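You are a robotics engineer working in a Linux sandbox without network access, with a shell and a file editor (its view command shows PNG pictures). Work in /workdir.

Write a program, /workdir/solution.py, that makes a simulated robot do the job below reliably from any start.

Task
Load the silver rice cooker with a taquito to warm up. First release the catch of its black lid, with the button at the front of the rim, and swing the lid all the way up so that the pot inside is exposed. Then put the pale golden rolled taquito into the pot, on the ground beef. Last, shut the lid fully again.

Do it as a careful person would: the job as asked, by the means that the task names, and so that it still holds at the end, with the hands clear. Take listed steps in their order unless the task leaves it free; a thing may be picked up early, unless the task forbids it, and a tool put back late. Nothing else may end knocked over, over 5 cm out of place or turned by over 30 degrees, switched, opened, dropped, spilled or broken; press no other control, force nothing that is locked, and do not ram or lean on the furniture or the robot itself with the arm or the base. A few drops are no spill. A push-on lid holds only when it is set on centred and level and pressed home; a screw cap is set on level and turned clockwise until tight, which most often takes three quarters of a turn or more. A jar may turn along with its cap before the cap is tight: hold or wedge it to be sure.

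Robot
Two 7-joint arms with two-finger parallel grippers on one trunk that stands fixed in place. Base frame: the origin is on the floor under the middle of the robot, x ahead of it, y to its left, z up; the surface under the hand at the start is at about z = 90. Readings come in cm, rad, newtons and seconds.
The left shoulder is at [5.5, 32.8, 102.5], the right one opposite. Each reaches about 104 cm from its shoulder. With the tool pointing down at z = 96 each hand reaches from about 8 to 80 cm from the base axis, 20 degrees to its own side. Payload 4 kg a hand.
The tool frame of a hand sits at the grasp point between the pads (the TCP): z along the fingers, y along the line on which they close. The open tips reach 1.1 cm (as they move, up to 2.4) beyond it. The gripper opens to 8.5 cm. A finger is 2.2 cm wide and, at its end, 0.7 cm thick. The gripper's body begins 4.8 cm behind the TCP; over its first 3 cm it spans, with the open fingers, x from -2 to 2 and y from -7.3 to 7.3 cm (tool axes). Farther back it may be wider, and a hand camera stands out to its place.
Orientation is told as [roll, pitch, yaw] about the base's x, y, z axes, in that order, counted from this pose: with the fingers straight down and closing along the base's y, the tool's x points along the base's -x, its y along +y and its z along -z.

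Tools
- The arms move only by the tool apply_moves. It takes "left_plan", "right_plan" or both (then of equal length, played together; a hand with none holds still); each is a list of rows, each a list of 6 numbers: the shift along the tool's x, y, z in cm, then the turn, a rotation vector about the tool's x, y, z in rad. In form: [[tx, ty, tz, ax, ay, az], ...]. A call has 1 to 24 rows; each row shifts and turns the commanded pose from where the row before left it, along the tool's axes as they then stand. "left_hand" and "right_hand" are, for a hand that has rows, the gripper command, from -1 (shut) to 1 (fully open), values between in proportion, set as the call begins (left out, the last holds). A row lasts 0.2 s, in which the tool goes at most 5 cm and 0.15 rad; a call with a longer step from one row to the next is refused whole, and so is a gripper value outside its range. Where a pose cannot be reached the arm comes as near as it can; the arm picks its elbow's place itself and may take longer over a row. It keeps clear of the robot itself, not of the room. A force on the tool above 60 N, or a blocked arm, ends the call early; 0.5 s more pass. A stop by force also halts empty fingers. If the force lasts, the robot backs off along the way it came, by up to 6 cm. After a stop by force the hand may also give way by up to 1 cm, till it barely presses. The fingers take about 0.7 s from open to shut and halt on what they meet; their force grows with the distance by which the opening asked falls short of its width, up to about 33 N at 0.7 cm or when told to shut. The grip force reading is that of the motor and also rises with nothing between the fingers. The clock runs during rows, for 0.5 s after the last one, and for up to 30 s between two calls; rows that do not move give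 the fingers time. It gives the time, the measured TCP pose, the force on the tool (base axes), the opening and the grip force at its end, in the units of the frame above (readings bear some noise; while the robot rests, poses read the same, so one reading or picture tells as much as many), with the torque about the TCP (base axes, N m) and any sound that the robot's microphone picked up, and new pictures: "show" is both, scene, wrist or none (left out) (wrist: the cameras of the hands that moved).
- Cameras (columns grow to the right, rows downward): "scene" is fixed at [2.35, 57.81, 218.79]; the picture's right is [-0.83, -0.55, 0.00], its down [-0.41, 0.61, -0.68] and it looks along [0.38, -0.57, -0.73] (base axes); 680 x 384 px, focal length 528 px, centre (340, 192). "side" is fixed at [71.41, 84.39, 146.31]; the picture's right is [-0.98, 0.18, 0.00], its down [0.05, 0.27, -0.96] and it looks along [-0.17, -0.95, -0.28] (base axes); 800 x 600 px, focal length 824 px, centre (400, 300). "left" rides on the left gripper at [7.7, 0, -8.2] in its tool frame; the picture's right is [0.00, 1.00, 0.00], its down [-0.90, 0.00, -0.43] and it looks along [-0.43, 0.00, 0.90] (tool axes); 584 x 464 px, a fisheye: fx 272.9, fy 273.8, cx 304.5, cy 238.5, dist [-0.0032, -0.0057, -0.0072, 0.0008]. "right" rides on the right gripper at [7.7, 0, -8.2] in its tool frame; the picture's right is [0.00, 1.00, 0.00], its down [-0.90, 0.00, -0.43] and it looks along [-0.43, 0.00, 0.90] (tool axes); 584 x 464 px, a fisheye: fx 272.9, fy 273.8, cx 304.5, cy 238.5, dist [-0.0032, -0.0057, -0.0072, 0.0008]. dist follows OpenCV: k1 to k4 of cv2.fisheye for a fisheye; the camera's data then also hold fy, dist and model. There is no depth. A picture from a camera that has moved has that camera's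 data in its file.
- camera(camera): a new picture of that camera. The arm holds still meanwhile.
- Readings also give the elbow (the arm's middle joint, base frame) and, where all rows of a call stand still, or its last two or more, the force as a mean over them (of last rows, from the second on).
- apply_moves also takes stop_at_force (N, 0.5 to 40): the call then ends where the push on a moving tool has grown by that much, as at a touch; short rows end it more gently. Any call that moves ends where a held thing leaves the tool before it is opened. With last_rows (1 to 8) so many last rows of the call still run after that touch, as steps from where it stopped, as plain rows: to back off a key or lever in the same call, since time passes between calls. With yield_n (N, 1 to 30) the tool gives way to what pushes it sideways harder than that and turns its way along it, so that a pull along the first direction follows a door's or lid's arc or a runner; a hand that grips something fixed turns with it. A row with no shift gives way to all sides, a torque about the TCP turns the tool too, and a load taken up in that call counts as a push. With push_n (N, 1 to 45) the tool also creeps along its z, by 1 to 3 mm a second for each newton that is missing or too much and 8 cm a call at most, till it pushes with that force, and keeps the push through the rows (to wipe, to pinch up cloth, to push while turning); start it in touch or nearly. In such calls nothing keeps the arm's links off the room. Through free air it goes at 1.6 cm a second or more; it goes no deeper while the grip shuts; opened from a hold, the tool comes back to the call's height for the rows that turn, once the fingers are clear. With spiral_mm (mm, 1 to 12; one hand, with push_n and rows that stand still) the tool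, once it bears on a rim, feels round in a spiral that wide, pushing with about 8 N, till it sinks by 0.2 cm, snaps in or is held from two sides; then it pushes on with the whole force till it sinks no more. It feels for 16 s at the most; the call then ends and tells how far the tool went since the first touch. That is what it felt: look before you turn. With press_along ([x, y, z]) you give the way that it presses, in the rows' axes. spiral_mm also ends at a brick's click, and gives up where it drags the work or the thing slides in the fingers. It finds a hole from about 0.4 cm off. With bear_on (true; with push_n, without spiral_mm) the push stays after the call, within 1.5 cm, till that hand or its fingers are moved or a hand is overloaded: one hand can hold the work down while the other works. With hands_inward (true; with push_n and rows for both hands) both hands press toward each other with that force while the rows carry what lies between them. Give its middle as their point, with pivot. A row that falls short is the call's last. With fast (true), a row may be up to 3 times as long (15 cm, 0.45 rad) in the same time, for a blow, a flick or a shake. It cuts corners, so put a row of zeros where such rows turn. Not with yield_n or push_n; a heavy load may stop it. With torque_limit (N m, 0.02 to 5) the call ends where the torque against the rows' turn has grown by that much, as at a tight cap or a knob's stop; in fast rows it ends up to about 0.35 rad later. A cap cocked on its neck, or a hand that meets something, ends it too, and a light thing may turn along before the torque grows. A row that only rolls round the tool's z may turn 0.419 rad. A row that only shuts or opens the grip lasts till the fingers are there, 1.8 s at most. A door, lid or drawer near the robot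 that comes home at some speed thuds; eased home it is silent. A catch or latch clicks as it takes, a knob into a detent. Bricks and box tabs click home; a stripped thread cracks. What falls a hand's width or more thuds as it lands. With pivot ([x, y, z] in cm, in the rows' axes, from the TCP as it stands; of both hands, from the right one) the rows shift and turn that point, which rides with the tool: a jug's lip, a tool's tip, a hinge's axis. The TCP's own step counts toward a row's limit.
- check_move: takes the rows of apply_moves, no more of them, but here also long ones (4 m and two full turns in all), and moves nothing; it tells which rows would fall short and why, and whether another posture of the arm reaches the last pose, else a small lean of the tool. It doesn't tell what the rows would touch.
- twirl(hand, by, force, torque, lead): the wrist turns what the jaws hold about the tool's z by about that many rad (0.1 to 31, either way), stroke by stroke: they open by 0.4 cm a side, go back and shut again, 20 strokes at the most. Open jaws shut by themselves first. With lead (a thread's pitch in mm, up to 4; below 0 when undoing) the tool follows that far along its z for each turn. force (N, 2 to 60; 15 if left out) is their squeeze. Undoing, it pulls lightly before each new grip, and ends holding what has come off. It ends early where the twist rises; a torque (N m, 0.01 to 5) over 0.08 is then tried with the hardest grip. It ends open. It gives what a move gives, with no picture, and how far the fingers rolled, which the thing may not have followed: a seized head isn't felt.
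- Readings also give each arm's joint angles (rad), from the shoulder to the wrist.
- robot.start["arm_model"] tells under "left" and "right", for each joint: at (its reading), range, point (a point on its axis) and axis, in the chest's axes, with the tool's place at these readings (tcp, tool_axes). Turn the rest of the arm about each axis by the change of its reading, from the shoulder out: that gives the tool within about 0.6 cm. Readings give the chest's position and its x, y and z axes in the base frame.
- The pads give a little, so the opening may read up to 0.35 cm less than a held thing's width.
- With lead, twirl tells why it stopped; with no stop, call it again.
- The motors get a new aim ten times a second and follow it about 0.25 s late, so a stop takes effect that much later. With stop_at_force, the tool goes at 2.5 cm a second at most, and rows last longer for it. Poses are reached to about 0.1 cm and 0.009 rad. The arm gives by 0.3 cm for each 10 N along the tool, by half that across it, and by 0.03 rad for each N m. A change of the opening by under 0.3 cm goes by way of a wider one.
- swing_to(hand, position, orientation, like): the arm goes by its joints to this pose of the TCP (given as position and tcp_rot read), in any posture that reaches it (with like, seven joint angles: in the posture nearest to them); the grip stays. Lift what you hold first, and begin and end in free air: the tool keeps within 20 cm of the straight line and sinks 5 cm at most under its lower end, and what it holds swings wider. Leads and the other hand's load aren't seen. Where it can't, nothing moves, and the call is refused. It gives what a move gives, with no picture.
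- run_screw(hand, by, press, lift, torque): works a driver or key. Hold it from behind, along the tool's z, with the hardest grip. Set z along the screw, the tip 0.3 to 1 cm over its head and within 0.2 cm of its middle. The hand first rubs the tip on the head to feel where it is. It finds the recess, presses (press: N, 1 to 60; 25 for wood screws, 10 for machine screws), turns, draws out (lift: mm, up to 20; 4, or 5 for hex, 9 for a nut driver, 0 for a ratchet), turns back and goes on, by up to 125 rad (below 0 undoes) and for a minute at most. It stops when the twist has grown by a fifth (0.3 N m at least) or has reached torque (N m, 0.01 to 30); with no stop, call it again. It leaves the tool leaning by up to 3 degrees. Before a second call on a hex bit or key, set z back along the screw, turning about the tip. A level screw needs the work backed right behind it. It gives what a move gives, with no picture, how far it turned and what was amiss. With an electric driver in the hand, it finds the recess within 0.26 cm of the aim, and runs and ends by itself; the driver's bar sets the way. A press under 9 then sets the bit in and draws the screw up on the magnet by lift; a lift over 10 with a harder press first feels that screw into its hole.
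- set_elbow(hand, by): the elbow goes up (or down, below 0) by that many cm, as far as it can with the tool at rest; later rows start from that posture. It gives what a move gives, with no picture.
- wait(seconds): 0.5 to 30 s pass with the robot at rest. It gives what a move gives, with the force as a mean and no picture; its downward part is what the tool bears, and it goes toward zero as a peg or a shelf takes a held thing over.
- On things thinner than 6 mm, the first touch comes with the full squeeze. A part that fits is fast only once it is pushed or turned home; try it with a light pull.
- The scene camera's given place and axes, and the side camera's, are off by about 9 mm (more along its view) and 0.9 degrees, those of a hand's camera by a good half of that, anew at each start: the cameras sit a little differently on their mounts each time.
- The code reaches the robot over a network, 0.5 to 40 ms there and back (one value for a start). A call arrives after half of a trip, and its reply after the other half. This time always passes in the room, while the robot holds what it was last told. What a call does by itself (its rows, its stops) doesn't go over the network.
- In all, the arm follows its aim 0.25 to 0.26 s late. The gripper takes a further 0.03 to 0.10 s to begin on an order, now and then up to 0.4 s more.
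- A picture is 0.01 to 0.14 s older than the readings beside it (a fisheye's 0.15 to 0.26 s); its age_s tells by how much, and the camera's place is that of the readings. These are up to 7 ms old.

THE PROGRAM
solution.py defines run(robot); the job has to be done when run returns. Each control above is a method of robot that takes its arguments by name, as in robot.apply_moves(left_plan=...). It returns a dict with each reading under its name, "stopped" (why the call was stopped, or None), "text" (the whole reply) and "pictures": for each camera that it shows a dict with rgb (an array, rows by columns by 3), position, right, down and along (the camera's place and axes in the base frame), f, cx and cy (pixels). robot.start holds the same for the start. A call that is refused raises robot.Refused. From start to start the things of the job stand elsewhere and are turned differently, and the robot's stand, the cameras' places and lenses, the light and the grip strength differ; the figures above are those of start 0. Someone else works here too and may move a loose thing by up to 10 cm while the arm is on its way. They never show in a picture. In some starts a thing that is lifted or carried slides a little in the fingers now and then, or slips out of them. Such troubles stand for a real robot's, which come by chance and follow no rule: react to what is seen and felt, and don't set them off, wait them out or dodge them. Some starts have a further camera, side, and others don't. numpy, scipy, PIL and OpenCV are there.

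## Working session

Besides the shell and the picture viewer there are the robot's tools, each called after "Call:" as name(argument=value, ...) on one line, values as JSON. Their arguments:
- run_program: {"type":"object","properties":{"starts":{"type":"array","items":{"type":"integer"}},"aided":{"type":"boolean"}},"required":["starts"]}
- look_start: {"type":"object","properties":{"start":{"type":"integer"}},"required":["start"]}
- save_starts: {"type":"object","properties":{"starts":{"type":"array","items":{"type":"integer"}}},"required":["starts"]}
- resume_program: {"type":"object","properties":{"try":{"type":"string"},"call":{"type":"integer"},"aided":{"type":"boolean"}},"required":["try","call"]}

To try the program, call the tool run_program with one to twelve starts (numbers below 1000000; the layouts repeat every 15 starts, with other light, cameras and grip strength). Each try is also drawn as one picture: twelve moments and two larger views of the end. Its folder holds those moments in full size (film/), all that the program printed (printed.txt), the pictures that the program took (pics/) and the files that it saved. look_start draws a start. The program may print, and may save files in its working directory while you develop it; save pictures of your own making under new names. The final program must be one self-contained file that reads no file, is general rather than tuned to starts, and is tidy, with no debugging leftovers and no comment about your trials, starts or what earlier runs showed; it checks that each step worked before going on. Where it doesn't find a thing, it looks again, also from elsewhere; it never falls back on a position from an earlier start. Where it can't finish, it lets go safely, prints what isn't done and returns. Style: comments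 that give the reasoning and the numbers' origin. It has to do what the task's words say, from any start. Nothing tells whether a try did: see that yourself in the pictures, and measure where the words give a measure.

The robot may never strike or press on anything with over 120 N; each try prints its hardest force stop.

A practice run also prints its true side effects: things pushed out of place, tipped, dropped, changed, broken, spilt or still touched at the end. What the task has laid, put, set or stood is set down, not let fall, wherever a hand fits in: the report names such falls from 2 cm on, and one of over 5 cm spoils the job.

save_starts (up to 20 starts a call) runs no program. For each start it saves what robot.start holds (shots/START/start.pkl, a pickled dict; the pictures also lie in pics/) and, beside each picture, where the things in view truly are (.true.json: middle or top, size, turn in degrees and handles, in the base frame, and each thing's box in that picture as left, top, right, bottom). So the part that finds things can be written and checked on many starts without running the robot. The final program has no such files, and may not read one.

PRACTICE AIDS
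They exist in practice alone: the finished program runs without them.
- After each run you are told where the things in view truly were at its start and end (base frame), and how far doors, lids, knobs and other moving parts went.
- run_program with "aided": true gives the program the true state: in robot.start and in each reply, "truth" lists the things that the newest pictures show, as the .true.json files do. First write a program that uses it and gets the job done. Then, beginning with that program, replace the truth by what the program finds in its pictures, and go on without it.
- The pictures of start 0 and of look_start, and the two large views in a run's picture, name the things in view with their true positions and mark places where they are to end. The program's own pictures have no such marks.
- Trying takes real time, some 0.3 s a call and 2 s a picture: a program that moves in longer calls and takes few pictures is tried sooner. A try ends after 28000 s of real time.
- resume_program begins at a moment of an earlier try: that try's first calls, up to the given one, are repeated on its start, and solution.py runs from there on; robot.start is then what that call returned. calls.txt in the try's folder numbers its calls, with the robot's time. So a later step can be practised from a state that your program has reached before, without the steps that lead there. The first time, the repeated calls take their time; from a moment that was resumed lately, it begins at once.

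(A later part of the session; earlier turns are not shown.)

```bash
cd /workdir; ls; ls dev; wc -l dev/main.py; sed -n 1,330p dev/main.py
```

```text
__pycache__
dev
m0.png
m1.png
m2.png
pics
runs
shots
solution.py
start0
tab.py
aided1.py
aided2.py
build.sh
cal.py
cal2.py
cyc.py
data.py
e1.py
e2.py
e3.py
e4.py
ed1.py
ed2.py
ed3.py
ed4.py
geo.py
head_arc.py
kin.py
layouts.py
lib.py
main.py
mont.py
mounts.pkl
p1.py
p2.py
p3.py
p4.py
p5.py
p6.py
p7.py
part1.py
q1.py
q2.py
q3.py
q4.py
q5.py
rep.sh
setups.pkl
sink.py
t1.py
t2.py
t3.py
t4.py
v1.py
wrap.py
x1.py
x2.py
868 dev/main.py
"""Load the rice cooker with the taquito: open the lid, lay the taquito on the beef, shut the lid.

The left hand looks, presses the button and carries the taquito; the right hand shuts the lid
while the left camera watches. Lengths are in cm, angles in rad, places in the base frame.
"""
from collections import namedtuple
from contextlib import suppress
from functools import cached_property
from itertools import combinations, product

import cv2
import numpy as np
from scipy.ndimage import map_coordinates
from scipy.optimize import least_squares
from scipy.spatial.transform import Rotation

rad = np.radians
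UP = np.array([0.0, 0.0, 1.0])
COUNTER_Z = 90.0                        # given with the robot

# The cooker's shape, measured from pictures. Pairs are (distance from its axis, height).
WALL_FOOT = (10.55, COUNTER_Z + 1.2)    # lower edge of the silver wall
WALL_TOP = (10.9, COUNTER_Z + 12.9)     # where the black rim covers the wall
BUTTON = (11.55, COUNTER_Z + 12.8)      # middle of the release button's face
HINGE = (10.8, COUNTER_Z + 15.7)        # opposite the button
BUTTON_HALF = (2.05, 1.15)              # half its width and height
RIM_Z = COUNTER_Z + 16.3
BEEF_Z = COUNTER_Z + 12.6               # the top of its lumps
POT_RADIUS = 8.7
LID_RADIUS = 10.9                       # also the way from the hinge to the lid's middle
LID_THICKNESS = 4.4
PLATE_RADIUS = 9.35                     # the light plate and seal inside the black lid
LID_UP = rad(91)                        # the hinge's stop

TAQUITO_HALF = 5.8                      # it is a roll 11.6 long and 1.9 thick
TAQUITO_RADIUS = 0.95


class Failed(Exception):
    """A step can't be finished."""


class Slipped(Exception):
    """The taquito is no longer in the fingers."""


def flat(heading):
    """The level unit vector(s) with this heading."""
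    return np.stack([np.cos(heading), np.sin(heading), np.zeros_like(heading, float)], -1)


def bearing(vector):
    return np.arctan2(vector[..., 1], vector[..., 0])


def wrap(angle, period=2 * np.pi):
    return (angle + period / 2) % period - period / 2


def ramp(value, zero, one):
    """A soft threshold: 0 at `zero`, 1 at `one`."""
    return np.clip((value - zero) / (one - zero), 0, 1)


def around(middle, reach, step):
    return middle + np.arange(-reach, reach + step / 2, step)


def best_of(score, *ranges):
    """The point of the grid spanned by the ranges that scores highest, and its score."""
    grid = [g.ravel() for g in np.meshgrid(*ranges)]
    scores = score(*grid)
    k = np.argmax(scores)
    return [g[k] for g in grid], scores[k]


def patch(middle, heading, along, across):
    """A level grid of points about `middle`, with these offsets along and across the heading."""
    along, across = (g.reshape(-1, 1) for g in np.meshgrid(along, across))
    return (middle[..., None, :] + along * flat(heading)[..., None, :]
            + across * flat(heading + np.pi / 2)[..., None, :])


# ------------------------------------------------------------------------------------ seeing

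class View:
    """A fisheye picture of the hand camera.

    `mount` corrects the camera's given pose (shift and turn, in its own axes). Colours are taken
    relative to that of the green `counter`, which cancels the camera's cast and brightness.
    `fingers` holds the corners of a box round each fingertip.
    """

    def __init__(self, picture, mount, counter=None, fingers=()):
        self.picture, self.counter, self.fingers = picture, counter, fingers
        axes = np.column_stack([picture['right'], picture['down'], picture['along']])
        self.eye = np.asarray(picture['position']) + axes @ mount[:3]
        self.axes = axes @ Rotation.from_rotvec(mount[3:]).as_matrix()
        self.focal = np.array([picture['f'], picture['fy']])
        self.centre = np.array([picture['cx'], picture['cy']])

    def stretch(self, angle):
        """OpenCV's fisheye model: the radius in the picture over the angle off the axis."""
        return np.polyval([*self.picture['dist'][::-1], 1], angle ** 2)

    def pixels(self, points):
        local = (points - self.eye) @ self.axes
        off = np.maximum(np.hypot(local[..., 0], local[..., 1]), 1e-9)
        angle = np.minimum(np.arctan2(off, local[..., 2]), np.pi / 2)
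        scale = angle * self.stretch(angle) / off
        return self.centre + self.focal * local[..., :2] * scale[..., None]

    def on_counter(self, pixels):
        """Where the rays of these pixels meet the counter's plane."""
        xy = (pixels - self.centre) / self.focal
        angle = radius = np.maximum(np.hypot(*xy.T), 1e-9)
        for _ in range(6):
            angle = radius / self.stretch(angle)
        rays = np.column_stack([xy * (np.sin(angle) / radius)[:, None], np.cos(angle)]) @ self.axes.T
        return self.eye + rays * ((COUNTER_Z - self.eye[2]) / rays[:, 2:])

    def sample(self, image, points):
        """The image's values where these points appear (0 outside the picture)."""
        pixels = self.pixels(points)
        return map_coordinates(image, [pixels[..., 1], pixels[..., 0]], order=1)

    @cached_property
    def colour(self):
        """Logs of red over green, of blue over green and of green; all are 0 on the counter.

        Measured (red, blue): the counter 0 +- 0.05 in each; grey things 0.1, 0.15; the taquito
        0.2 to 0.45, -0.1 to -0.45; the beef 0.6, -0.6. The 5 calms the grain in dark places.
        """
        r, g, b = np.log((self.picture['rgb'] + 5.0) / (self.counter + 5)).transpose(2, 0, 1)
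        return r - g, b - g, g

    @cached_property
    def golden(self):
        """How much each pixel looks like the taquito: warmer than the counter, paler than the beef.

        Strong light bleaches it to white, so the light grey finger pads pass too and are blanked.
        """
        red, _, light = self.colour
        warm = ramp(red, 0.06, 0.12) * ramp(light + red, -0.7, -0.35)
        bleached = ramp(self.picture['rgb'][..., 0], 235.0, 250.0)
        golden = np.maximum(warm, bleached) * ramp(red, 0.58, 0.48)
        for corners in self.fingers:
            cv2.fillConvexPoly(golden, cv2.convexHull(np.int32(self.pixels(corners))), 0)
        return golden

    def lighter(self, these, those):
        """How much lighter these points look than those (-1 to 1), as a mean over the last axis."""
        light = self.colour[2]
        return np.tanh(self.sample(light, these) - self.sample(light, those)).mean(-1)


def fit_mount(pictures):
    """The error of the hand camera's given pose, or None if the pictures don't tell it.

    A speck of the marbled counter must land on the same spot of the counter's plane from every
    picture. Pictures from different headings and heights fix all six numbers.
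    """
    sift, specks, pairs = cv2.SIFT_create(1500, contrastThreshold=0.01), [], []
    for picture in pictures:
        keys, looks = sift.detectAndCompute(np.ascontiguousarray(picture['rgb'][..., 1]), None)
        if len(keys) >= 50:
            pixels = np.array([key.pt for key in keys])
            specks.append((picture, pixels, looks, View(picture, np.zeros(6)).on_counter(pixels)))
    for (one, pixels1, looks1, spots1), (two, pixels2, looks2, spots2) in combinations(specks, 2):
        # The given pose is good enough to rule out partners more than 6 cm away.
        near = (np.linalg.norm(spots1[:, None] - spots2, axis=2) < 6).astype(np.uint8)
        clear = [m[0] for m in cv2.BFMatcher().knnMatch(looks1, looks2, 2, mask=near)
                 if len(m) == 2 and m[0].distance < 0.6 * m[1].distance]
        if len(clear) >= 30:
            pairs.append((one, pixels1[[m.queryIdx for m in clear]],
                          two, pixels2[[m.trainIdx for m in clear]]))
    if len(pairs) < 3:
        return None

    def misses(mount):
        return np.concatenate([View(one, mount).on_counter(a) - View(two, mount).on_counter(b)
                               for one, a, two, b in pairs])[:, :2].ravel()

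    mount = np.zeros(6)
    for loss in ('soft_l1', 'cauchy'):  # specks on things above the counter are outliers
        mount = least_squares(misses, mount, loss=loss, f_scale=0.1, x_scale='jac').x
    # A pixel covers about 0.15 cm of the counter, and a right fit misses by less than that.
    return mount if np.median(abs(misses(mount))) < 0.1 else None


class Cooker(namedtuple('Cooker', 'x y heading')):
    """The cooker's axis, and the heading from its button to its hinge."""

    def point(self, back, z, right=0.0):
        """A point `back` behind the axis (toward the hinge) and `right` beside it, at height z."""
        return (np.array([self.x, self.y, 0.0]) + np.multiply.outer(z, UP)
                + np.multiply.outer(back, flat(self.heading))
                + np.multiply.outer(right, flat(self.heading - np.pi / 2)))

    def lid_point(self, angle, along, above=0.0, right=0.0):
        """A point of the lid at this opening angle: `along` from the hinge, `above` its underside."""
        cos, sin = np.cos(angle), np.sin(angle)
        return self.point(HINGE[0] - along * cos + above * sin, HINGE[1] + along * sin + above * cos, right)

    def distance(self, points):
        """How far these points lie from the axis."""
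        return np.hypot(points[..., 0] - self.x, points[..., 1] - self.y)

    def touches(self, points):
        """Whether any of these points is within 0.7 cm of the cooker's wall or of its raised lid."""
        distance, z = self.distance(points), points[..., 2]
        back = (points - self.point(0, 0)) @ flat(self.heading)
        wall = (z < RIM_Z + 0.7) & (distance > POT_RADIUS - 0.7) & (distance < BUTTON[0] + 0.7)
        lid = (back > HINGE[0] - 0.7) & (distance < 2 * LID_RADIUS) & (z < HINGE[1] + 2 * LID_RADIUS + 0.7)
        return (wall | lid).any()


def find_cooker(view):
    """The cooker in this view, lid open or shut, or None."""
    red, blue, light = view.colour
    silver = ramp(red + blue, 0.05, 0.13) * ramp(abs(red - blue), 0.4, 0.3) * ramp(light, -0.8, -0.5)
    black = ramp(light + np.maximum(red, 0), -0.2, -0.6)

    def arc(x, y, edge, rise):
        """Points `rise` above an edge of a cooker at (x, y), on the side that faces the camera."""
        middle = np.stack([x, y, np.full_like(x, edge[1] + rise)], -1)
        facing = bearing(view.eye - middle)[:, None] + rad(np.linspace(-50, 50, 21))
        return middle[:, None] + edge[0] * flat(facing)

    def bands(x, y):
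        """A black rim over a silver wall that ends above the counter."""
        return np.prod([view.sample(image, arc(x, y, edge, rise)) for image, edge, rise in (
            (black, WALL_TOP, 1.3), (silver, WALL_TOP, -1.5),
            (silver, WALL_FOOT, 2), (1 - silver, WALL_FOOT, -2.5))], 0).mean(-1)

    def edges(x, y):
        """The wall is lighter than what lies just over its top and just under its foot."""
        return sum(view.lighter(arc(x, y, edge, inward * gap), arc(x, y, edge, -inward * gap))
                   for edge, inward in ((WALL_TOP, -1), (WALL_FOOT, 1)) for gap in (0.15, 0.35))

    # The first grid covers the counter as far as the arms reach.
    (x, y), likeness = best_of(bands, np.arange(35.0, 100.0), np.arange(-45.0, 50.0))
    (x, y), _ = best_of(edges, around(x, 2.5, 0.2), around(y, 2.5, 0.2))
    (x, y), _ = best_of(edges, around(x, 0.3, 0.05), around(y, 0.3, 0.05))

    def notch(headings):
        """The button's lower half is a black notch in the wall; the weakest of its edges counts."""
        def face(across, z):
            return patch(np.array([x, y, z]), headings, -BUTTON[0], across)
        half, foot = BUTTON_HALF[0], BUTTON[1] - BUTTON_HALF[1]
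        gaps, across = np.array([0.15, 0.3, 0.45]), [-1.2, 0, 1.2]
        sides = [view.lighter(face(s * (half + gaps), foot + 0.5), face(s * (half - gaps), foot + 0.5))
                 for s in (-1, 1)]
        return np.min([*sides, view.lighter(face(across, foot - 0.6), face(across, foot + 0.6))], 0)

    away = bearing(np.array([x, y, 0]) - view.eye)
    (heading,), contrast = best_of(notch, around(away, rad(60), rad(0.2)))
    # Black on silver is a contrast of about 0.8, and most of the arc should show the bands.
    return Cooker(x, y, heading) if likeness > 0.3 and contrast > 0.5 else None


def lid_angle(view, cooker):
    """How far the lid stands open, by the outline of its light inner plate; None if that is hidden."""
    turn = rad(np.arange(0, 360, 6))

    def outline(angles):
        def circle(radius):
            along, right = LID_RADIUS + radius * np.cos(turn), radius * np.sin(turn)
            return cooker.lid_point(angles[:, None], along, 0.3, right)
        return np.mean([view.lighter(circle(PLATE_RADIUS - gap), circle(PLATE_RADIUS + gap))
                        for gap in (0.25, 0.5, 0.75)], 0)

    (angle,), contrast = best_of(outline, rad(np.arange(30, 105, 0.5)))
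    return angle if contrast > 0.3 else None


def pot_in_sight(view, cooker):
    """The share of the pot's mouth in which its warm colours show rather than the black lid."""
    offsets = around(0, POT_RADIUS, 0.2)
    mouth = patch(cooker.point(0, RIM_Z), 0.0, offsets, offsets)
    red, blue, light = view.colour
    warm = ramp(red - blue, 0.35, 0.5) * ramp(light + red, -1.0, -0.7)
    return view.sample(warm, mouth[cooker.distance(mouth) < POT_RADIUS]).mean()


class Taquito(namedtuple('Taquito', 'middle heading score')):
    """Where the taquito lies, and how well it was recognised (1 if clear on all sides)."""

    @property
    def on_beef(self):
        return self.middle[2] > BEEF_Z

    @property
    def ends(self):
        return patch(self.middle, self.heading, [-TAQUITO_HALF, TAQUITO_HALF], 0)

    def lies_like(self, other):
        """Whether two sightings differ so little that one plan for the grasp serves both."""
        return (np.linalg.norm(self.middle - other.middle) < 2.5
                and abs(wrap(self.heading - other.heading, np.pi)) < rad(12))


def find_taquito(view, cooker, near, reach):
    """The taquito within `reach` of `near` and at that height (on the counter or the beef), or None.

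    It is a golden bar of the right size with bare counter, or darker beef, all round it.
    """
    red, blue, light = view.colour
    spots = patch(np.asarray(near, float), 0.0, around(0, reach, 0.6), around(0, reach, 0.6))
    if near[2] > BEEF_Z:
        golden, bright = view.golden * ramp(light, -0.6, -0.1), light
        ground = 1 - golden
        spots = spots[cooker.distance(spots) < POT_RADIUS]
    else:
        golden, bright = view.golden, light + red
        ground = ramp(np.hypot(red, 0.6 * blue), 0.15, 0.09) * ramp(light, -1.5, -1.1) * (1 - golden)
        # Leave out what the cooker hides: its wall mirrors the room in light stripes.
        sight = spots + np.linspace(0, 0.5, 20)[:, None, None] * (view.eye - spots)
        spots = spots[~((cooker.distance(sight) < WALL_TOP[0]) & (sight[..., 2] < RIM_Z)).any(0)]
    spots = spots[view.sample(golden, spots) > 0.5]
    if not len(spots):
        return None

    def likeness(k, headings):
        def share(image, along, across):
            return view.sample(image, patch(spots[k], headings, along, across)).mean(-1)
        # Seen at a slant, the roll's outline is up to 1.3 cm larger than the roll. A side or an
        # end that touches something else only halves the score.
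        spine, side, end = np.linspace(-5.2, 5.2, 11), TAQUITO_RADIUS + 1.4, TAQUITO_HALF + 2
        borders = [share(ground, spine, s * side) for s in (-1, 1)]
```

```bash
cd /workdir; sed -n 330,900p dev/main.py
```

```text
        borders = [share(ground, spine, s * side) for s in (-1, 1)]
        borders += [share(ground, s * end, [-0.6, 0, 0.6]) for s in (-1, 1)]
        brighter = share(bright, spine, 0) - share(bright, spine, [-side, side])
        return (ramp(share(golden, spine, 0), 0.5, 1) * ramp(brighter, 0.05, 0.2)
                * np.prod(0.5 + 0.5 * np.array(borders), 0))

    (k, heading), score = best_of(likeness, np.arange(len(spots)), rad(np.arange(0, 180, 6)))
    if score < 0.43:
        return None
    middle = spots[k]
    for _ in range(3):                  # settle on the centroid and long axis of the golden patch
        points = patch(middle, heading, around(0, TAQUITO_HALF + 1.5, 0.1), around(0, 1.8, 0.1))
        weights = view.sample(golden, points) ** 2
        middle = weights @ points / weights.sum()
        spread, axes = np.linalg.eigh(np.cov(points[:, :2].T, aweights=weights))
        heading = bearing(axes[:, 1])
    width, length = np.sqrt(12 * spread)    # the variance of a bar is its size squared over 12
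    shortest = 9 if near[2] > BEEF_Z else 10.5      # one that leans on the rim looks shorter
    return Taquito(middle, heading, score) if width < 3.2 and length > shortest else None


def front_end(view, middle, heading):
    """How far ahead of `middle` the held taquito ends, seen against the counter."""
    ahead = np.arange(1.5, 13, 0.1)
    golden = view.sample(view.golden, patch(middle, heading, ahead, 0))
    return ahead[np.argmax(np.cumsum(golden - 0.5))]


# ------------------------------------------------------------------------------------ moving

FINGERS_DOWN = np.diag([-1.0, 1.0, -1.0])   # the tool's axes at orientation [0, 0, 0]
FULL_OPENING = 8.5
TIP = 2.4                                   # the shut fingertips reach this far beyond the TCP
# The hand's outermost points in the tool's axes: fingertips, knuckles, camera, the bracket
# opposite it, and the wrist.
HAND_POINTS = np.array([*product((-1.1, 1.1), (-3.3, 3.3), (TIP,)),
                        *product((-2, 2), (-6.5, 0, 6.5), (-4.8, -7.8)),
                        *product((9.5,), (-2, 2), (-6.5, -10)),
                        *product((-5.6,), (-3, 3), (-8.3, -12.4)),
                        *product((-6, 6), (-6, 6), (-20, -31))])


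class Pose(namedtuple('Pose', 'position heading tilt')):
    """The TCP's place, with the fingers tilted from straight down toward a heading, camera on top."""

    @property
    def axes(self):
        ahead, cos, sin = flat(self.heading), np.cos(self.tilt), np.sin(self.tilt)
        x, z = cos * ahead + sin * UP, sin * ahead - cos * UP
        return np.column_stack([x, np.cross(z, x), z])

    def shifted(self, ahead=0.0, up=0.0, along_fingers=0.0):
        shift = ahead * flat(self.heading) + up * UP + along_fingers * self.axes[:, 2]
        return self._replace(position=self.position + shift)

    def carry(self, points):
        """Points given in the tool's axes, in the base frame."""
        return self.position + np.asarray(points) @ self.axes.T


def path(way, step, turn):
    """The poses after the first along straight lines through `way`, at most `step` and `turn` apart."""
    poses = []
    for a, b in zip(way, way[1:]):
        rows = max(np.linalg.norm(b.position - a.position) / step,
                   np.hypot(b.heading - a.heading, b.tilt - a.tilt) / turn)
        poses += [Pose(*(u + share * (v - u) for u, v in zip(a, b)))
                  for share in np.linspace(0, 1, int(rows) + 2)[1:]]
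    return poses


def insist(robot, control, **arguments):
    """Make a call that may safely be repeated, again if the controller breaks it off."""
    for _ in range(2):
        with suppress(robot.Refused):
            return getattr(robot, control)(**arguments)
    return getattr(robot, control)(**arguments)


class Arm:
    """One arm, moved by poses. While it is `loaded`, a move that loses the load raises Slipped."""

    def __init__(self, robot, side):
        self.robot, self.side = robot, side
        self.loaded = self.heard_thud = False
        self.read(robot.start, 0.0)

    def read(self, reply, last_heading):
        """Take over a reply's readings; headings count on past half a turn, as the wrist does."""
        self.heard_thud |= 'thud' in reply.get('text', '')
        self.opening = reply[f'{self.side}_opening']
        self.axes = Rotation.from_euler('xyz', reply[f'{self.side}_tcp_rot']).as_matrix() @ FINGERS_DOWN
        heading = last_heading + wrap(bearing(self.axes[:, 1]) + np.pi / 2 - last_heading)
        tilt = np.arctan2(self.axes[:, 2] @ flat(heading), -self.axes[2, 2])
        self.pose = Pose(np.array(reply[f'{self.side}_position'], float), heading, tilt)

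    def settle(self):
        self.read(insist(self.robot, 'wait', seconds=0.5), self.pose.heading)

    def holds_taquito(self):
        """The pads give, so the opening may read 0.35 cm less than the roll is thick."""
        return -0.45 < self.opening - 2 * TAQUITO_RADIUS < 0.7

    def gap(self, pose):
        """How far the hand is from this pose; a turn counts as it shows 10 cm from the TCP."""
        turn = Rotation.from_matrix(self.axes.T @ pose.axes).magnitude()
        return np.hypot(np.linalg.norm(self.pose.position - pose.position), 10 * turn)

    def plan(self, poses):
        """The argument of apply_moves whose rows lead from here through these poses."""
        position, axes, rows = self.pose.position, self.axes, []
        for pose in poses:
            turn = Rotation.from_matrix(axes.T @ pose.axes).as_rotvec()
            rows.append(np.concatenate([axes.T @ (pose.position - position), turn]).tolist())
            position, axes = pose.position, pose.axes
        return {f'{self.side}_plan': rows}

    def can_follow(self, way):
        reply = insist(self.robot, 'check_move', **self.plan(path([self.pose, *way], 15, 0.6)))
        return 'every row is in reach' in reply['text']

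    def follow(self, *way, step=4.0, opening=None, touch=None):
        """Go through these poses, as near as the arm reaches; True if a `touch` (N) ended it."""
        extras = {} if touch is None else {'stop_at_force': touch}
        if opening is not None:
            extras[f'{self.side}_hand'] = 2 * opening / FULL_OPENING - 1
        for _ in range(10):
            poses = path([self.pose, *way], step, 0.13)     # a row may go 5 cm and 0.15 rad
            try:
                reply = self.robot.apply_moves(**self.plan(poses[:24]), **extras)
                self.read(reply, self.pose.heading)
                stopped, way = reply['stopped'], poses[24:]
            except self.robot.Refused:  # broken off midway: go on from where the hand has got to
                self.settle()
                stopped, way = None, poses[np.argmin([self.gap(pose) for pose in poses[:24]]):]
            if stopped and self.loaded:
                self.settle()           # empty fingers need a moment to close on nothing
            if self.loaded and not self.holds_taquito():
                self.loaded = False
                raise Slipped('the taquito slipped out of the fingers')
            if stopped and touch is None:
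                raise Failed(f'the {self.side} arm was stopped: {stopped}')
            if stopped or not way:
                return bool(stopped)
        raise Failed(f"the {self.side} arm doesn't get on")

    def go(self, *way, opening=None):
        """Go through these poses and arrive. Small errors add up on the way, so mend what is left."""
        self.follow(*way, opening=opening)
        for _ in range(2):
            if self.gap(way[-1]) > 0.45:
                self.follow(way[-1])
        if self.gap(way[-1]) > 1.2:
            raise Failed(f"the {self.side} hand can't reach {way[-1].position.round()}")

    def feel(self, *way, touch, step=0.25):
        """Go slowly through these poses till the push grows by `touch` newtons; True if it did."""
        return self.follow(*way, step=step, touch=touch)

    def grip(self, opening):
        """The fingers take 0.7 s and may begin 0.5 s late: five rows and the 0.5 s after them do."""
        self.follow(*[self.pose] * 5, opening=opening)

    def swing(self, pose, like):
        """Go by the joints, into the posture nearest to the joint angles `like`."""
        orientation = Rotation.from_matrix(pose.axes @ FINGERS_DOWN).as_euler('xyz').tolist()
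        reply = insist(self.robot, 'swing_to', hand=self.side, position=pose.position.tolist(),
                       orientation=orientation, like=like)
        self.read(reply, pose.heading)
        if reply['stopped']:
            raise Failed(f"the {self.side} arm was stopped: {reply['stopped']}")


# ------------------------------------------------------------------------------------ the job

def lookout(x, y, height, heading, tilt):
    return Pose(np.array([x, y, COUNTER_Z + height], float), rad(heading), rad(tilt))


SHOULDER = np.array([5.5, 32.8, 102.5])     # the left one, given with the robot
ELBOW_UP = [0, 0, 0, 1.3, 0, 1.84, 0]       # fingers down, every roll joint in mid-range
# Places to look from, near the robot and higher than the shut cooker. Their headings, tilts and
# heights differ, as fit_mount needs. The survey ends facing the back of the counter.
SURVEY = [lookout(42, 18, 24, 20, 20), lookout(42, 10, 24, -80, 20),
          lookout(40, 22, 32, -80, 40), lookout(48, 20, 32, -22, 55)]
# The first of these sees the counter in front of the robot past the fingers; the others fill in.
LOOKOUTS = [lookout(40, 22, 32, -80, 40), lookout(40, 5, 32, -20, 25), lookout(42, 12, 28, 25, 35),
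            lookout(46, -12, 28, -40, 30), lookout(34, 24, 34, -40, 50)]

# The taquito lies level along the hand's heading, so it is laid at the tilt it was picked with.
# With less tilt the arm runs out of reach over the pot; with more the hand comes down on the rim.
CARRY_TILT = rad(38)
GRIP_DEPTH = 1.7        # its axis under the TCP when the fingertips just clear what it lies on
GRIP_AHEAD = 0.7        # its middle ahead of the TCP: the middle of the tilted pads at that depth
PICK_OPENING = 5.0      # leaves 1.5 at either side of it
GRIP_OPENING = 1.2      # 0.7 under its thickness gives the full squeeze, and tells if it is gone
# It can slide down by 0.8 and still be held, so it crosses the rim with 1.2 to spare.
OVER_RIM_Z = RIM_Z + 1.2 + TAQUITO_RADIUS + GRIP_DEPTH


def grasp_of(taquito, heading):
    return Pose(taquito.middle, heading, CARRY_TILT).shifted(-GRIP_AHEAD, GRIP_DEPTH)


class Job:
    def __init__(self, robot):
        self.robot, self.left, self.right = robot, Arm(robot, 'left'), Arm(robot, 'right')
        self.mount = self.counter = self.cooker = None
        self.picked_at = None           # the hand's pose where it last took the taquito
        self.maybe_in_pot = False

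    def picture(self):
        """A fisheye picture is up to 0.26 s old and the arm as late, so let it come to rest first."""
        self.left.settle()
        return insist(self.robot, 'camera', camera='left')['pictures']['left']

    def look(self):
        picture, half = self.picture(), self.left.opening / 2
        boxes = [product((-1.3, 1.3), (s * (half - 0.15), s * (half + 1)), (-3, TIP)) for s in (-1, 1)]
        return View(picture, self.mount, self.counter, [self.left.pose.carry(list(b)) for b in boxes])

    def look_from(self, pose):
        self.left.follow(pose, opening=FULL_OPENING)
        return self.look()

    def survey(self):
        """Bring both arms into a known posture, calibrate the left camera and find the cooker."""
        self.right.swing(lookout(36.3, -32.9, 32, 0, 0), ELBOW_UP)
        self.left.swing(lookout(36.3, 32.9, 32, 0, 0), ELBOW_UP)
        pictures = []
        for pose in SURVEY + LOOKOUTS:
            self.left.follow(pose, opening=FULL_OPENING)
            pictures.append(self.picture())
            if len(pictures) >= len(SURVEY):
                self.mount = fit_mount(pictures)
                if self.mount is not None:
                    break
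        else:
            raise Failed("the hand camera can't be calibrated on the counter")
        # The counter fills most of the middle of these pictures, above the fingers.
        self.counter = np.median([picture['rgb'][120:260, 200:400] for picture in pictures], (0, 1, 2))
        self.seek_cooker()

    def seek_cooker(self):
        for pose in SURVEY[-1:] + LOOKOUTS:
            cooker = find_cooker(self.look_from(pose))
            if cooker:
                self.cooker = cooker
                return
        raise Failed('the rice cooker is not to be seen')

    def face_cooker(self):
        """Look at the cooker and its whole lid from the front, and refresh its place.

        25 cm from the axis the fingers are well clear of the lid; farther back the arm is cramped.
        """
        for _ in range(3):
            before = self.cooker
            view = self.look_from(Pose(before.point(-25, RIM_Z + 8), before.heading, rad(76)))
            seen = find_cooker(view)
            if not seen:
                self.seek_cooker()
                continue
            self.cooker = seen
            if before.distance(seen.point(0, 0)) < 3:
                return view
        raise Failed("the rice cooker can't be made out from the front")

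    # ---- opening

    def open_lid(self):
        self.face_cooker()
        # The button gives at about 3 N; from about 25 N on the cooker would tip.
        for force in (7, 10, 13):
            self.press_button(force)
            view = self.face_cooker()
            if pot_in_sight(view, self.cooker) > 0.2:       # half of it or more shows when open
                break
        else:
            raise Failed("the lid doesn't come open")
        angle = lid_angle(view, self.cooker) or rad(45)
        if angle < LID_UP - rad(7):                         # the angle is seen to within 4 degrees
            self.raise_lid(angle)

    def press_button(self, force):
        """Press with the shut fingertips; the lid's spring then swings it up."""
        # At this tilt the hand clears the counter, and the tips' upper edge, 1 cm up, leads.
        on_it = Pose(self.cooker.point(-BUTTON[0], BUTTON[1] - 1), self.cooker.heading, rad(70))
        on_it = on_it.shifted(along_fingers=-TIP)
        self.left.go(on_it.shifted(ahead=-2), opening=0)
        self.left.feel(on_it.shifted(ahead=1), touch=force, step=0.3)
        self.left.go(on_it.shifted(ahead=-6))

    def raise_lid(self, angle):
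        """Push a lid that has stuck on its way up to the hinge's stop, near its edge and lightly."""
        way = [Pose(self.cooker.lid_point(a, 2 * LID_RADIUS - 3), self.cooker.heading, rad(85))
               .shifted(along_fingers=-TIP) for a in np.linspace(angle - rad(12), LID_UP + rad(2), 8)]
        self.left.go(way[0].shifted(ahead=-10), way[0], opening=0)
        self.left.feel(*way[1:], touch=4, step=0.5)
        short = self.left.gap(way[-1])
        self.left.go(self.left.pose.shifted(ahead=-12))
        if short > 2.5:
            raise Failed("the lid doesn't go all the way up")

    # ---- loading

    def load(self):
        """Go on till the taquito is seen lying in the pot, clear of the rim."""
        for attempt in range(8):
            taquito = self.seek_taquito(attempt)
            if self.well_in_pot(taquito):
                return
            try:
                if self.pick(taquito):
                    self.lay(GRIP_AHEAD if taquito.on_beef else self.carry_to_pot())
            except Slipped as trouble:
                print(f'Looking for it again: {trouble}.')
                self.left.follow(self.left.pose.shifted(up=max(0, OVER_RIM_Z - self.left.pose.position[2])))
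        raise Failed("the taquito couldn't be laid in the pot")

    def well_in_pot(self, taquito):
        """The slanting view may show an end that touches the pot's wall up to 0.7 beyond it."""
        return taquito.on_beef and self.cooker.distance(taquito.ends).max() < POT_RADIUS + 0.7

    def look_in_pot(self):
        """The taquito on the beef, or None. The camera looks in past fingers that stay over the rim."""
        cooker = self.cooker
        for back, right, turn, tilt in ((-10, 0, 0, 45), (-12, 4, 20, 50), (-12, -4, -20, 50)):
            pose = Pose(cooker.point(back, RIM_Z + 7, right), cooker.heading + rad(turn), rad(tilt))
            middle = cooker.point(0, BEEF_Z + TAQUITO_RADIUS)
            taquito = find_taquito(self.look_from(pose), cooker, middle, POT_RADIUS)
            if taquito:
                return taquito
        return None

    def seek_taquito(self, attempt):
        """The first clear sighting, or else the best; each attempt begins at another lookout."""
        taquito = self.look_in_pot() if self.maybe_in_pot else None
        if taquito:
            return taquito
        self.maybe_in_pot, sightings = False, []
        for k in range(len(LOOKOUTS)):
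            view = self.look_from(LOOKOUTS[(attempt + k) % len(LOOKOUTS)])
            # 45 cm round this spot is all the counter that the arm reaches.
            taquito = find_taquito(view, self.cooker, (55, 0, COUNTER_Z + TAQUITO_RADIUS), 45)
            if taquito and taquito.score > 0.8:
                return taquito
            sightings += [taquito] if taquito else []
        if not sightings:
            raise Failed('the taquito is not to be seen')
        return max(sightings, key=lambda seen: seen.score)

    def plan_grasp(self, taquito):
        """A grasp that the arm reaches and that keeps the hand off the cooker, or None.

        The hand points along the taquito, best away from the shoulder. If need be it stands askew
        by up to 20 degrees: the closing fingers then turn the taquito into line.
        """
        # In the pot the hand has to come from the front, between the cooker's neighbours.
        best = self.cooker.heading if taquito.on_beef else bearing(taquito.middle - SHOULDER)
        most = rad(35) if taquito.on_beef else np.pi
        options = [(wrap(taquito.heading - best, np.pi) + flip + askew, askew)
                   for flip in (0, -np.pi, np.pi) for askew in rad([0, -10, 10, -20, 20])]
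        for turn, _ in sorted(options, key=lambda option: abs(option[0]) + 4 * abs(option[1])):
            grasp = grasp_of(taquito, best + turn)
            way = [grasp.shifted(up=6 if taquito.on_beef else 10), grasp]
            swept = np.array([pose.carry(HAND_POINTS) for pose in path([self.left.pose, *way], 1, 0.1)])
            if abs(turn) <= most and not self.cooker.touches(swept) and self.left.can_follow(way):
                return grasp
        return None

    def pick(self, taquito):
        """Take the taquito up; False if it was missed."""
        left, grasp = self.left, self.plan_grasp(taquito)
        if grasp is None:
            raise Failed('the taquito lies where the hand cannot take it')
        if taquito.on_beef:
            # It leans on the rim, so the fingers get hold of it without digging into the beef.
            left.go(grasp.shifted(up=6), grasp.shifted(up=3), opening=PICK_OPENING)
            left.feel(grasp.shifted(up=0.5), touch=3)
        else:
            grasp = self.hover(taquito, grasp)
            if grasp is None:
                return False
            # Feel for the counter, so that the pads reach as far under the roll's middle as they can.
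            left.go(grasp.shifted(up=1.2))
            left.feel(grasp.shifted(up=-1.2), touch=3, step=0.2)
            left.go(left.pose.shifted(up=0.3))                  # the tips come forward as they close
        if left.pose.position[2] < grasp.position[2] + 1:       # else a finger stands on something
            left.grip(GRIP_OPENING)
        if not left.holds_taquito():
            left.grip(PICK_OPENING)
            left.follow(left.pose.shifted(up=8))
            return False
        left.loaded, self.picked_at = True, left.pose
        # Within 25 cm of the cooker's axis the way on might cross its rim.
        near_cooker = self.cooker.distance(left.pose.position) < 25
        rise = 1.5 if taquito.on_beef else OVER_RIM_Z - left.pose.position[2] if near_cooker else 6
        left.follow(left.pose.shifted(up=rise))
        return True

    def hover(self, taquito, grasp):
        """Look twice on the way down, as someone may move it; the mended grasp, or None if it is gone.

        From 2 cm back the camera sees the taquito's near end past the hand.
        """
        for height in (10, 3.5):
            self.left.go(grasp.shifted(-2, height), opening=PICK_OPENING)
            seen = find_taquito(self.look(), self.cooker, taquito.middle, 4)
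            if not (seen and seen.lies_like(taquito)):
                self.left.follow(grasp.shifted(-2, 10))
                return None
            grasp = grasp_of(seen, grasp.heading + wrap(seen.heading - taquito.heading, np.pi))
            taquito = seen
        return grasp

    def carry_to_pot(self):
        """Carry the taquito over the rim; how far its middle is ahead of the TCP."""
        for _ in range(3):
            # Stop 28 cm short of the axis and 30 degrees to the right of the front. There the
            # taquito shows against bare counter, with the cooker beside it.
            before = self.cooker
            self.left.go(Pose(before.point(-24, OVER_RIM_Z, 14), before.heading, CARRY_TILT))
            view, held = self.look(), self.left.pose.shifted(up=-GRIP_DEPTH)
            ahead = front_end(view, held.position, held.heading) - TAQUITO_HALF
            # It has 2.9 cm to spare at either end in the pot. One that has swung in the fingers
            # also seems longer or shorter.
            if abs(ahead - GRIP_AHEAD) > 1.5:
                self.put_back()
                raise Slipped('the taquito sat badly in the fingers')
            seen = find_cooker(view) or before
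            moved = before.distance(seen.point(0, 0))
            if moved > 0.8:             # else keep what was seen from the front, which is finer
                self.cooker = seen
            if moved < 3:
                break
        # Come down as soon as the near end has passed the rim: high over the pot the reach ends.
        self.maybe_in_pot = True
        self.left.go(Pose(self.cooker.point(-ahead - 1.8, OVER_RIM_Z), self.cooker.heading, CARRY_TILT))
        return ahead

    def lay(self, ahead):
        """Set the taquito down in the middle of the pot and draw out the way the hand came.

        The beef is loose, and a roll that is pressed into it goes on sinking. So the fingers open
        when its underside is 0.5 over the lumps, or at a touch before that.
        """
        z = BEEF_Z + 0.5 + TAQUITO_RADIUS + GRIP_DEPTH
        down = Pose(self.cooker.point(-ahead, z), self.cooker.heading, CARRY_TILT)
        self.left.go(down.shifted(up=1.5))
        for _ in range(2):              # so light a touch may be noise, if it comes at once
            self.left.feel(down, touch=1.5, step=0.2)
            if self.left.pose.position[2] < z + 0.8:
                break
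        self.let_go()
        self.left.follow(down.shifted(-1.3, 5))

    def let_go(self):
        self.left.loaded = False
        self.left.grip(3.6)             # 0.8 cm a side frees it

    def put_back(self):
        """Set the taquito down where it was taken."""
        above = self.picked_at.shifted(up=self.left.pose.position[2] - self.picked_at.position[2])
        self.left.go(above, self.picked_at.shifted(up=3))
        self.left.feel(self.picked_at.shifted(up=-0.2), touch=3, step=0.2)
        self.let_go()
        self.left.follow(self.picked_at.shifted(up=8))

    # ---- shutting

    def shut_lid(self):
        self.face_cooker()              # this also takes the left hand out of the lid's way
        self.right.grip(0)
        # The catch takes at under 8 N. If it hasn't, the spring opens the lid again.
        for force in (8, 12, 16):
            self.swing_lid_down(force)
            view = self.face_cooker()
            # A slit of 9 degrees would show 2 to 3 % of the pot.
            if lid_angle(view, self.cooker) is None and pot_in_sight(view, self.cooker) < 0.008:
                return
        raise Failed("the lid doesn't stay shut")

    def tips_at(self, angle, above, beside=5.5):
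        """The pose that has the right hand's shut fingertips at the lid, coming from the right.

        16.5 from the hinge and 5.5 beside the middle is on the dome, clear of the handle. Nearly
        level fingers pass under the wall cupboard; they tilt down as the lid comes down.
        """
        point = self.cooker.lid_point(angle, 16.5, above, beside)
        pose = Pose(point, self.cooker.heading + rad(80), rad(60) + 0.3 * angle)
        return pose.shifted(along_fingers=-TIP)

    def swing_lid_down(self, force):
        """Reach behind the lid, lead it down and press it home."""
        right, behind = self.right, LID_THICKNESS + 1.6
        # These joint angles keep the elbow in front of the trunk, away from the wall.
        right.swing(self.tips_at(LID_UP, -10, 14), like=[0.4, 0.5, 0.7, 1.8, -2.1, 1.3, 2.1])
        self.face_cooker()
        right.go(self.tips_at(LID_UP, -10, 14), self.tips_at(LID_UP, behind, 13))
        if not right.feel(self.tips_at(LID_UP, behind), touch=6, step=2):
            # One even sweep at 8 cm a second: the beef settles for as long as the cooker is jogged.
            right.follow(*[self.tips_at(rad(a), LID_THICKNESS) for a in range(80, 0, -10)], step=1.6)
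            right.feel(right.pose.shifted(up=-4), touch=force)      # the last 10 degrees are 2.9 cm
        right.follow(right.pose.shifted(up=3), right.pose.shifted(up=5, along_fingers=-14))

    def give_up(self):
        """Leave the taquito on something and draw both hands back the way their fingers point."""
        for step in (self.put_down, lambda: self.draw_back(self.left), lambda: self.draw_back(self.right)):
            try:
                step()
            except (Failed, Slipped, self.robot.Refused) as trouble:
                print(f'While letting go: {trouble}.')

    def put_down(self):
        if self.left.loaded and self.cooker.distance(self.left.pose.position) < POT_RADIUS:
            self.lay(GRIP_AHEAD)
        elif self.left.loaded:
            self.put_back()

    @staticmethod
    def draw_back(arm):
        arm.feel(arm.pose.shifted(along_fingers=-8), touch=10, step=2)


def run(robot):
    job = Job(robot)
    steps = [('find the rice cooker', job.survey), ('open the lid', job.open_lid),
             ('lay the taquito on the beef', job.load), ('shut the lid', job.shut_lid)]
    for k, (_, step) in enumerate(steps):
        try:
            step()
        except (Failed, robot.Refused) as trouble:
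            job.give_up()
            print(f"Gave up: {trouble}. Not done: {', '.join(name for name, _ in steps[k:])}.")
            return
    print('Done: the taquito was laid on the beef and the lid is shut.')
    if job.right.heard_thud:
        print('There was a thud while the lid came down: the taquito may have sunk into the beef.')
```

```bash
cd /workdir; ls runs | tail -30; cat dev/wrap.py; cat dev/build.sh; cat dev/rep.sh; cat dev/x2.py; cat dev/sink.py
```

```text
011_start46
012_start11
013_start11
014_start11
014_start4
014_start53
014_start60
015_start11
016_start11
017_start11
018_start1
018_start10
018_start12
018_start2
018_start3
018_start5
018_start6
018_start7
018_start8
018_start9
019_start1
019_start12
019_start13
019_start14
019_start2
019_start3
019_start5
019_start6
019_start7
019_start9


# ===== development wrapper (not part of the final program) =====
import time as _tm, pickle as _pk, traceback as _tb
_WALL=[];_PRE=[];_LOG=[];_DUMP=[];_J=[]
def _log(*a): _LOG.append(' '.join(str(np.round(x,2)) if isinstance(x,(float,np.ndarray)) else str(x) for x in a))
class _Spy:
    def __init__(s,r): s._r=r; s.start=r.start; s.Refused=r.Refused; s.truth=None
    def __getattr__(s,k):
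        f=getattr(s._r,k)
        def g(**kw):
            if _PRE: _PRE[0](s._r,k,kw)
            t0=_tm.time()
            try: r=f(**kw)
            except s.Refused as e: _log('REFUSED',k,e,'wall',round(_tm.time()-t0)); raise
            if 'clock' in r: _WALL.append((k[0],r['clock'],round(_tm.time()-t0,1)))
            if k=='camera':
                L=_J[0].left; _DUMP.append(dict(tag=str(len(_DUMP)),pic=r['pictures']['left'],truth=r.get('truth'),p=L.pose.position,R=L.axes,opening=L.opening))
                t=[x for x in r.get('truth') or [] if x['name']=='taquito']
                _log('pic',len(_DUMP)-1,L.pose.position,np.degrees(L.pose.heading),*([t[0]['centre'],t[0]['yaw'],'tilt',t[0]['tilt']] if t else []))
            elif k=='check_move': _log('check',r['text'][:300].replace('\n',' | '))
            else:
                ex=[l for l in r['text'].split('\n') if not l.startswith(('left','right','chest','clock'))]
                sd='right' if 'right_plan' in kw else 'left'
                if ex or r['stopped']: _log('  ',k,r['clock'],r[sd+'_position'],r[sd+'_wrist_force'],r[sd+'_opening'],(r['stopped'] or '')[:70],[e for e in ex if 'stopped' not in e])
            return r
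        return g
def _trace(name):
    f=globals()[name]
    def g(*a,**k):
        r=f(*a,**k); _log(' ',name,*(r if isinstance(r,tuple) else [r])); return r
    globals()[name]=g
for _n in('fit_mount','find_cooker','lid_angle','pot_in_sight','find_taquito','front_end'): _trace(_n)
_init=Job.__init__
def _i(s,r): _init(s,r); _J[:]=[s]
Job.__init__=_i
_run=run
def run(robot):
    try: _run(_Spy(robot))
    finally:
        open('wall.txt','w').write(repr(_WALL)); open('log.txt','w').write('\n'.join(_LOG)+'\n'); _pk.dump(dict(views=_DUMP,mount=_J[0].mount,counter=_J[0].counter),open('dump.pkl','wb'))
#!/bin/bash
cd /workdir
{ cat dev/main.py; cat dev/wrap.py; [ -n "$1" ] && cat "$1"; true; } > solution.py
python3 -m py_compile solution.py
#!/bin/bash
# rep.sh RUN : notable log lines
for d in /workdir/runs/$1_start*; do echo "== $(basename $d)"; grep -E "REFUSED|INJ|thud|check [^e]|find_taquito None|front_end|find_cooker None|fit_mount None" $d/log.txt | cut -c1-200; done
_LAY={0: (37.0, -26.6), 1: (30.9, -1.4), 2: (42.1, 10.3), 3: (43.0, 17.0), 4: (35.5, 2.9), 5: (39.7, 5.4), 6: (50.8, 15.2), 7: (54.3, 15.5), 8: (41.7, -8.8), 9: (27.1, -0.4), 10: (54.8, 5.7), 11: (51.7, 3.3), 12: (37.1, 11.7), 13: (39.5, -12.6), 14: (42.6, -11.7)}
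def _layout(s):
    t=[x for x in s.robot.start['truth'] if x['name']=='taquito'][0]['centre']
    return min(_LAY,key=lambda n:np.hypot(_LAY[n][0]-t[0],_LAY[n][1]-t[1]))
_done=set()
def _once(s,key,table):
    n=_layout(s)
    if n in table and key not in _done: _done.add(key); _log('INJ',key,n,table[n]); return table[n]
def _drop(s):
    r=s.robot; r.apply_moves(left_plan=[[0]*6]*3,left_hand=0.0); r.apply_moves(left_plan=[[0]*6]*3,left_hand=2*1.2/8.5-1)
_go=Arm.go
def _go2(a,*way,**k):
    s=_J[0]
    if a.loaded and s.maybe_in_pot:
        r=_once(s,'drop',{1:-6.5,2:-9.5,3:-14,5:-4.5,6:-1.8,14:99})
        if r==99: raise Failed('injected')
        if r is not None:
            end=way[-1]; d=a.pose.position-end.position; L=np.linalg.norm(d)
            _go(a,end._replace(position=end.position+d/L*(-r-1.8)*1.05)); _drop(s)
    return _go(a,*way,**k)
Arm.go=_go2
_hover=Job.hover
def _hover2(s,t,g):
    g=_hover(s,t,g)
    o=g is not None and _once(s,'miss',{9:(-3,0),12:(0,2.7),13:(0,7)})
    if o: g=g._replace(position=g.position+o[0]*flat(g.heading)+o[1]*flat(g.heading+np.pi/2))
    return g
Job.hover=_hover2
_feel=Arm.feel
def _feel2(a,*way,touch,**k):
    s=_J[0]
    if a.side=='right' and touch==8 and _once(s,'latch',{7:1}): return False
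    if a.side=='left' and touch==7 and _once(s,'button',{7:1}): return False
    return _feel(a,*way,touch=touch,**k)
Arm.feel=_feel2
_la=lid_angle
def lid_angle(v,c):
    a=_la(v,c)
    return None if a and _once(_J[0],'raise',{7:1}) else a
import sys,glob,re
for d in sorted(glob.glob(f'/workdir/runs/{sys.argv[1]}_start*'),key=lambda s:int(s.split('start')[1])):
    try: L=open(d+'/log.txt').read().split('\n')
    except OSError: print(d,'no log'); continue
    k=[i for i,l in enumerate(L) if l.startswith('INJ')]
    if not k: print(d,'no INJ'); continue
    out=[]
    for l in L[k[0]:]:
        m=re.search(r', ([\d.]+)\] (\S+) tilt (\S+)',l)
        if m: out.append(f'{m[1]}/{m[3]}')
        elif 'REFUSED' in l: out.append('REF'+l.split()[-1])
        elif 'thud' in l: out.append('THUD')
        elif 'stopped in' in l: out.append('stop@'+l.split(',')[2].split(']')[0].strip())
    print(d.split('/')[-1],L[k[0]],' '.join(out))
```

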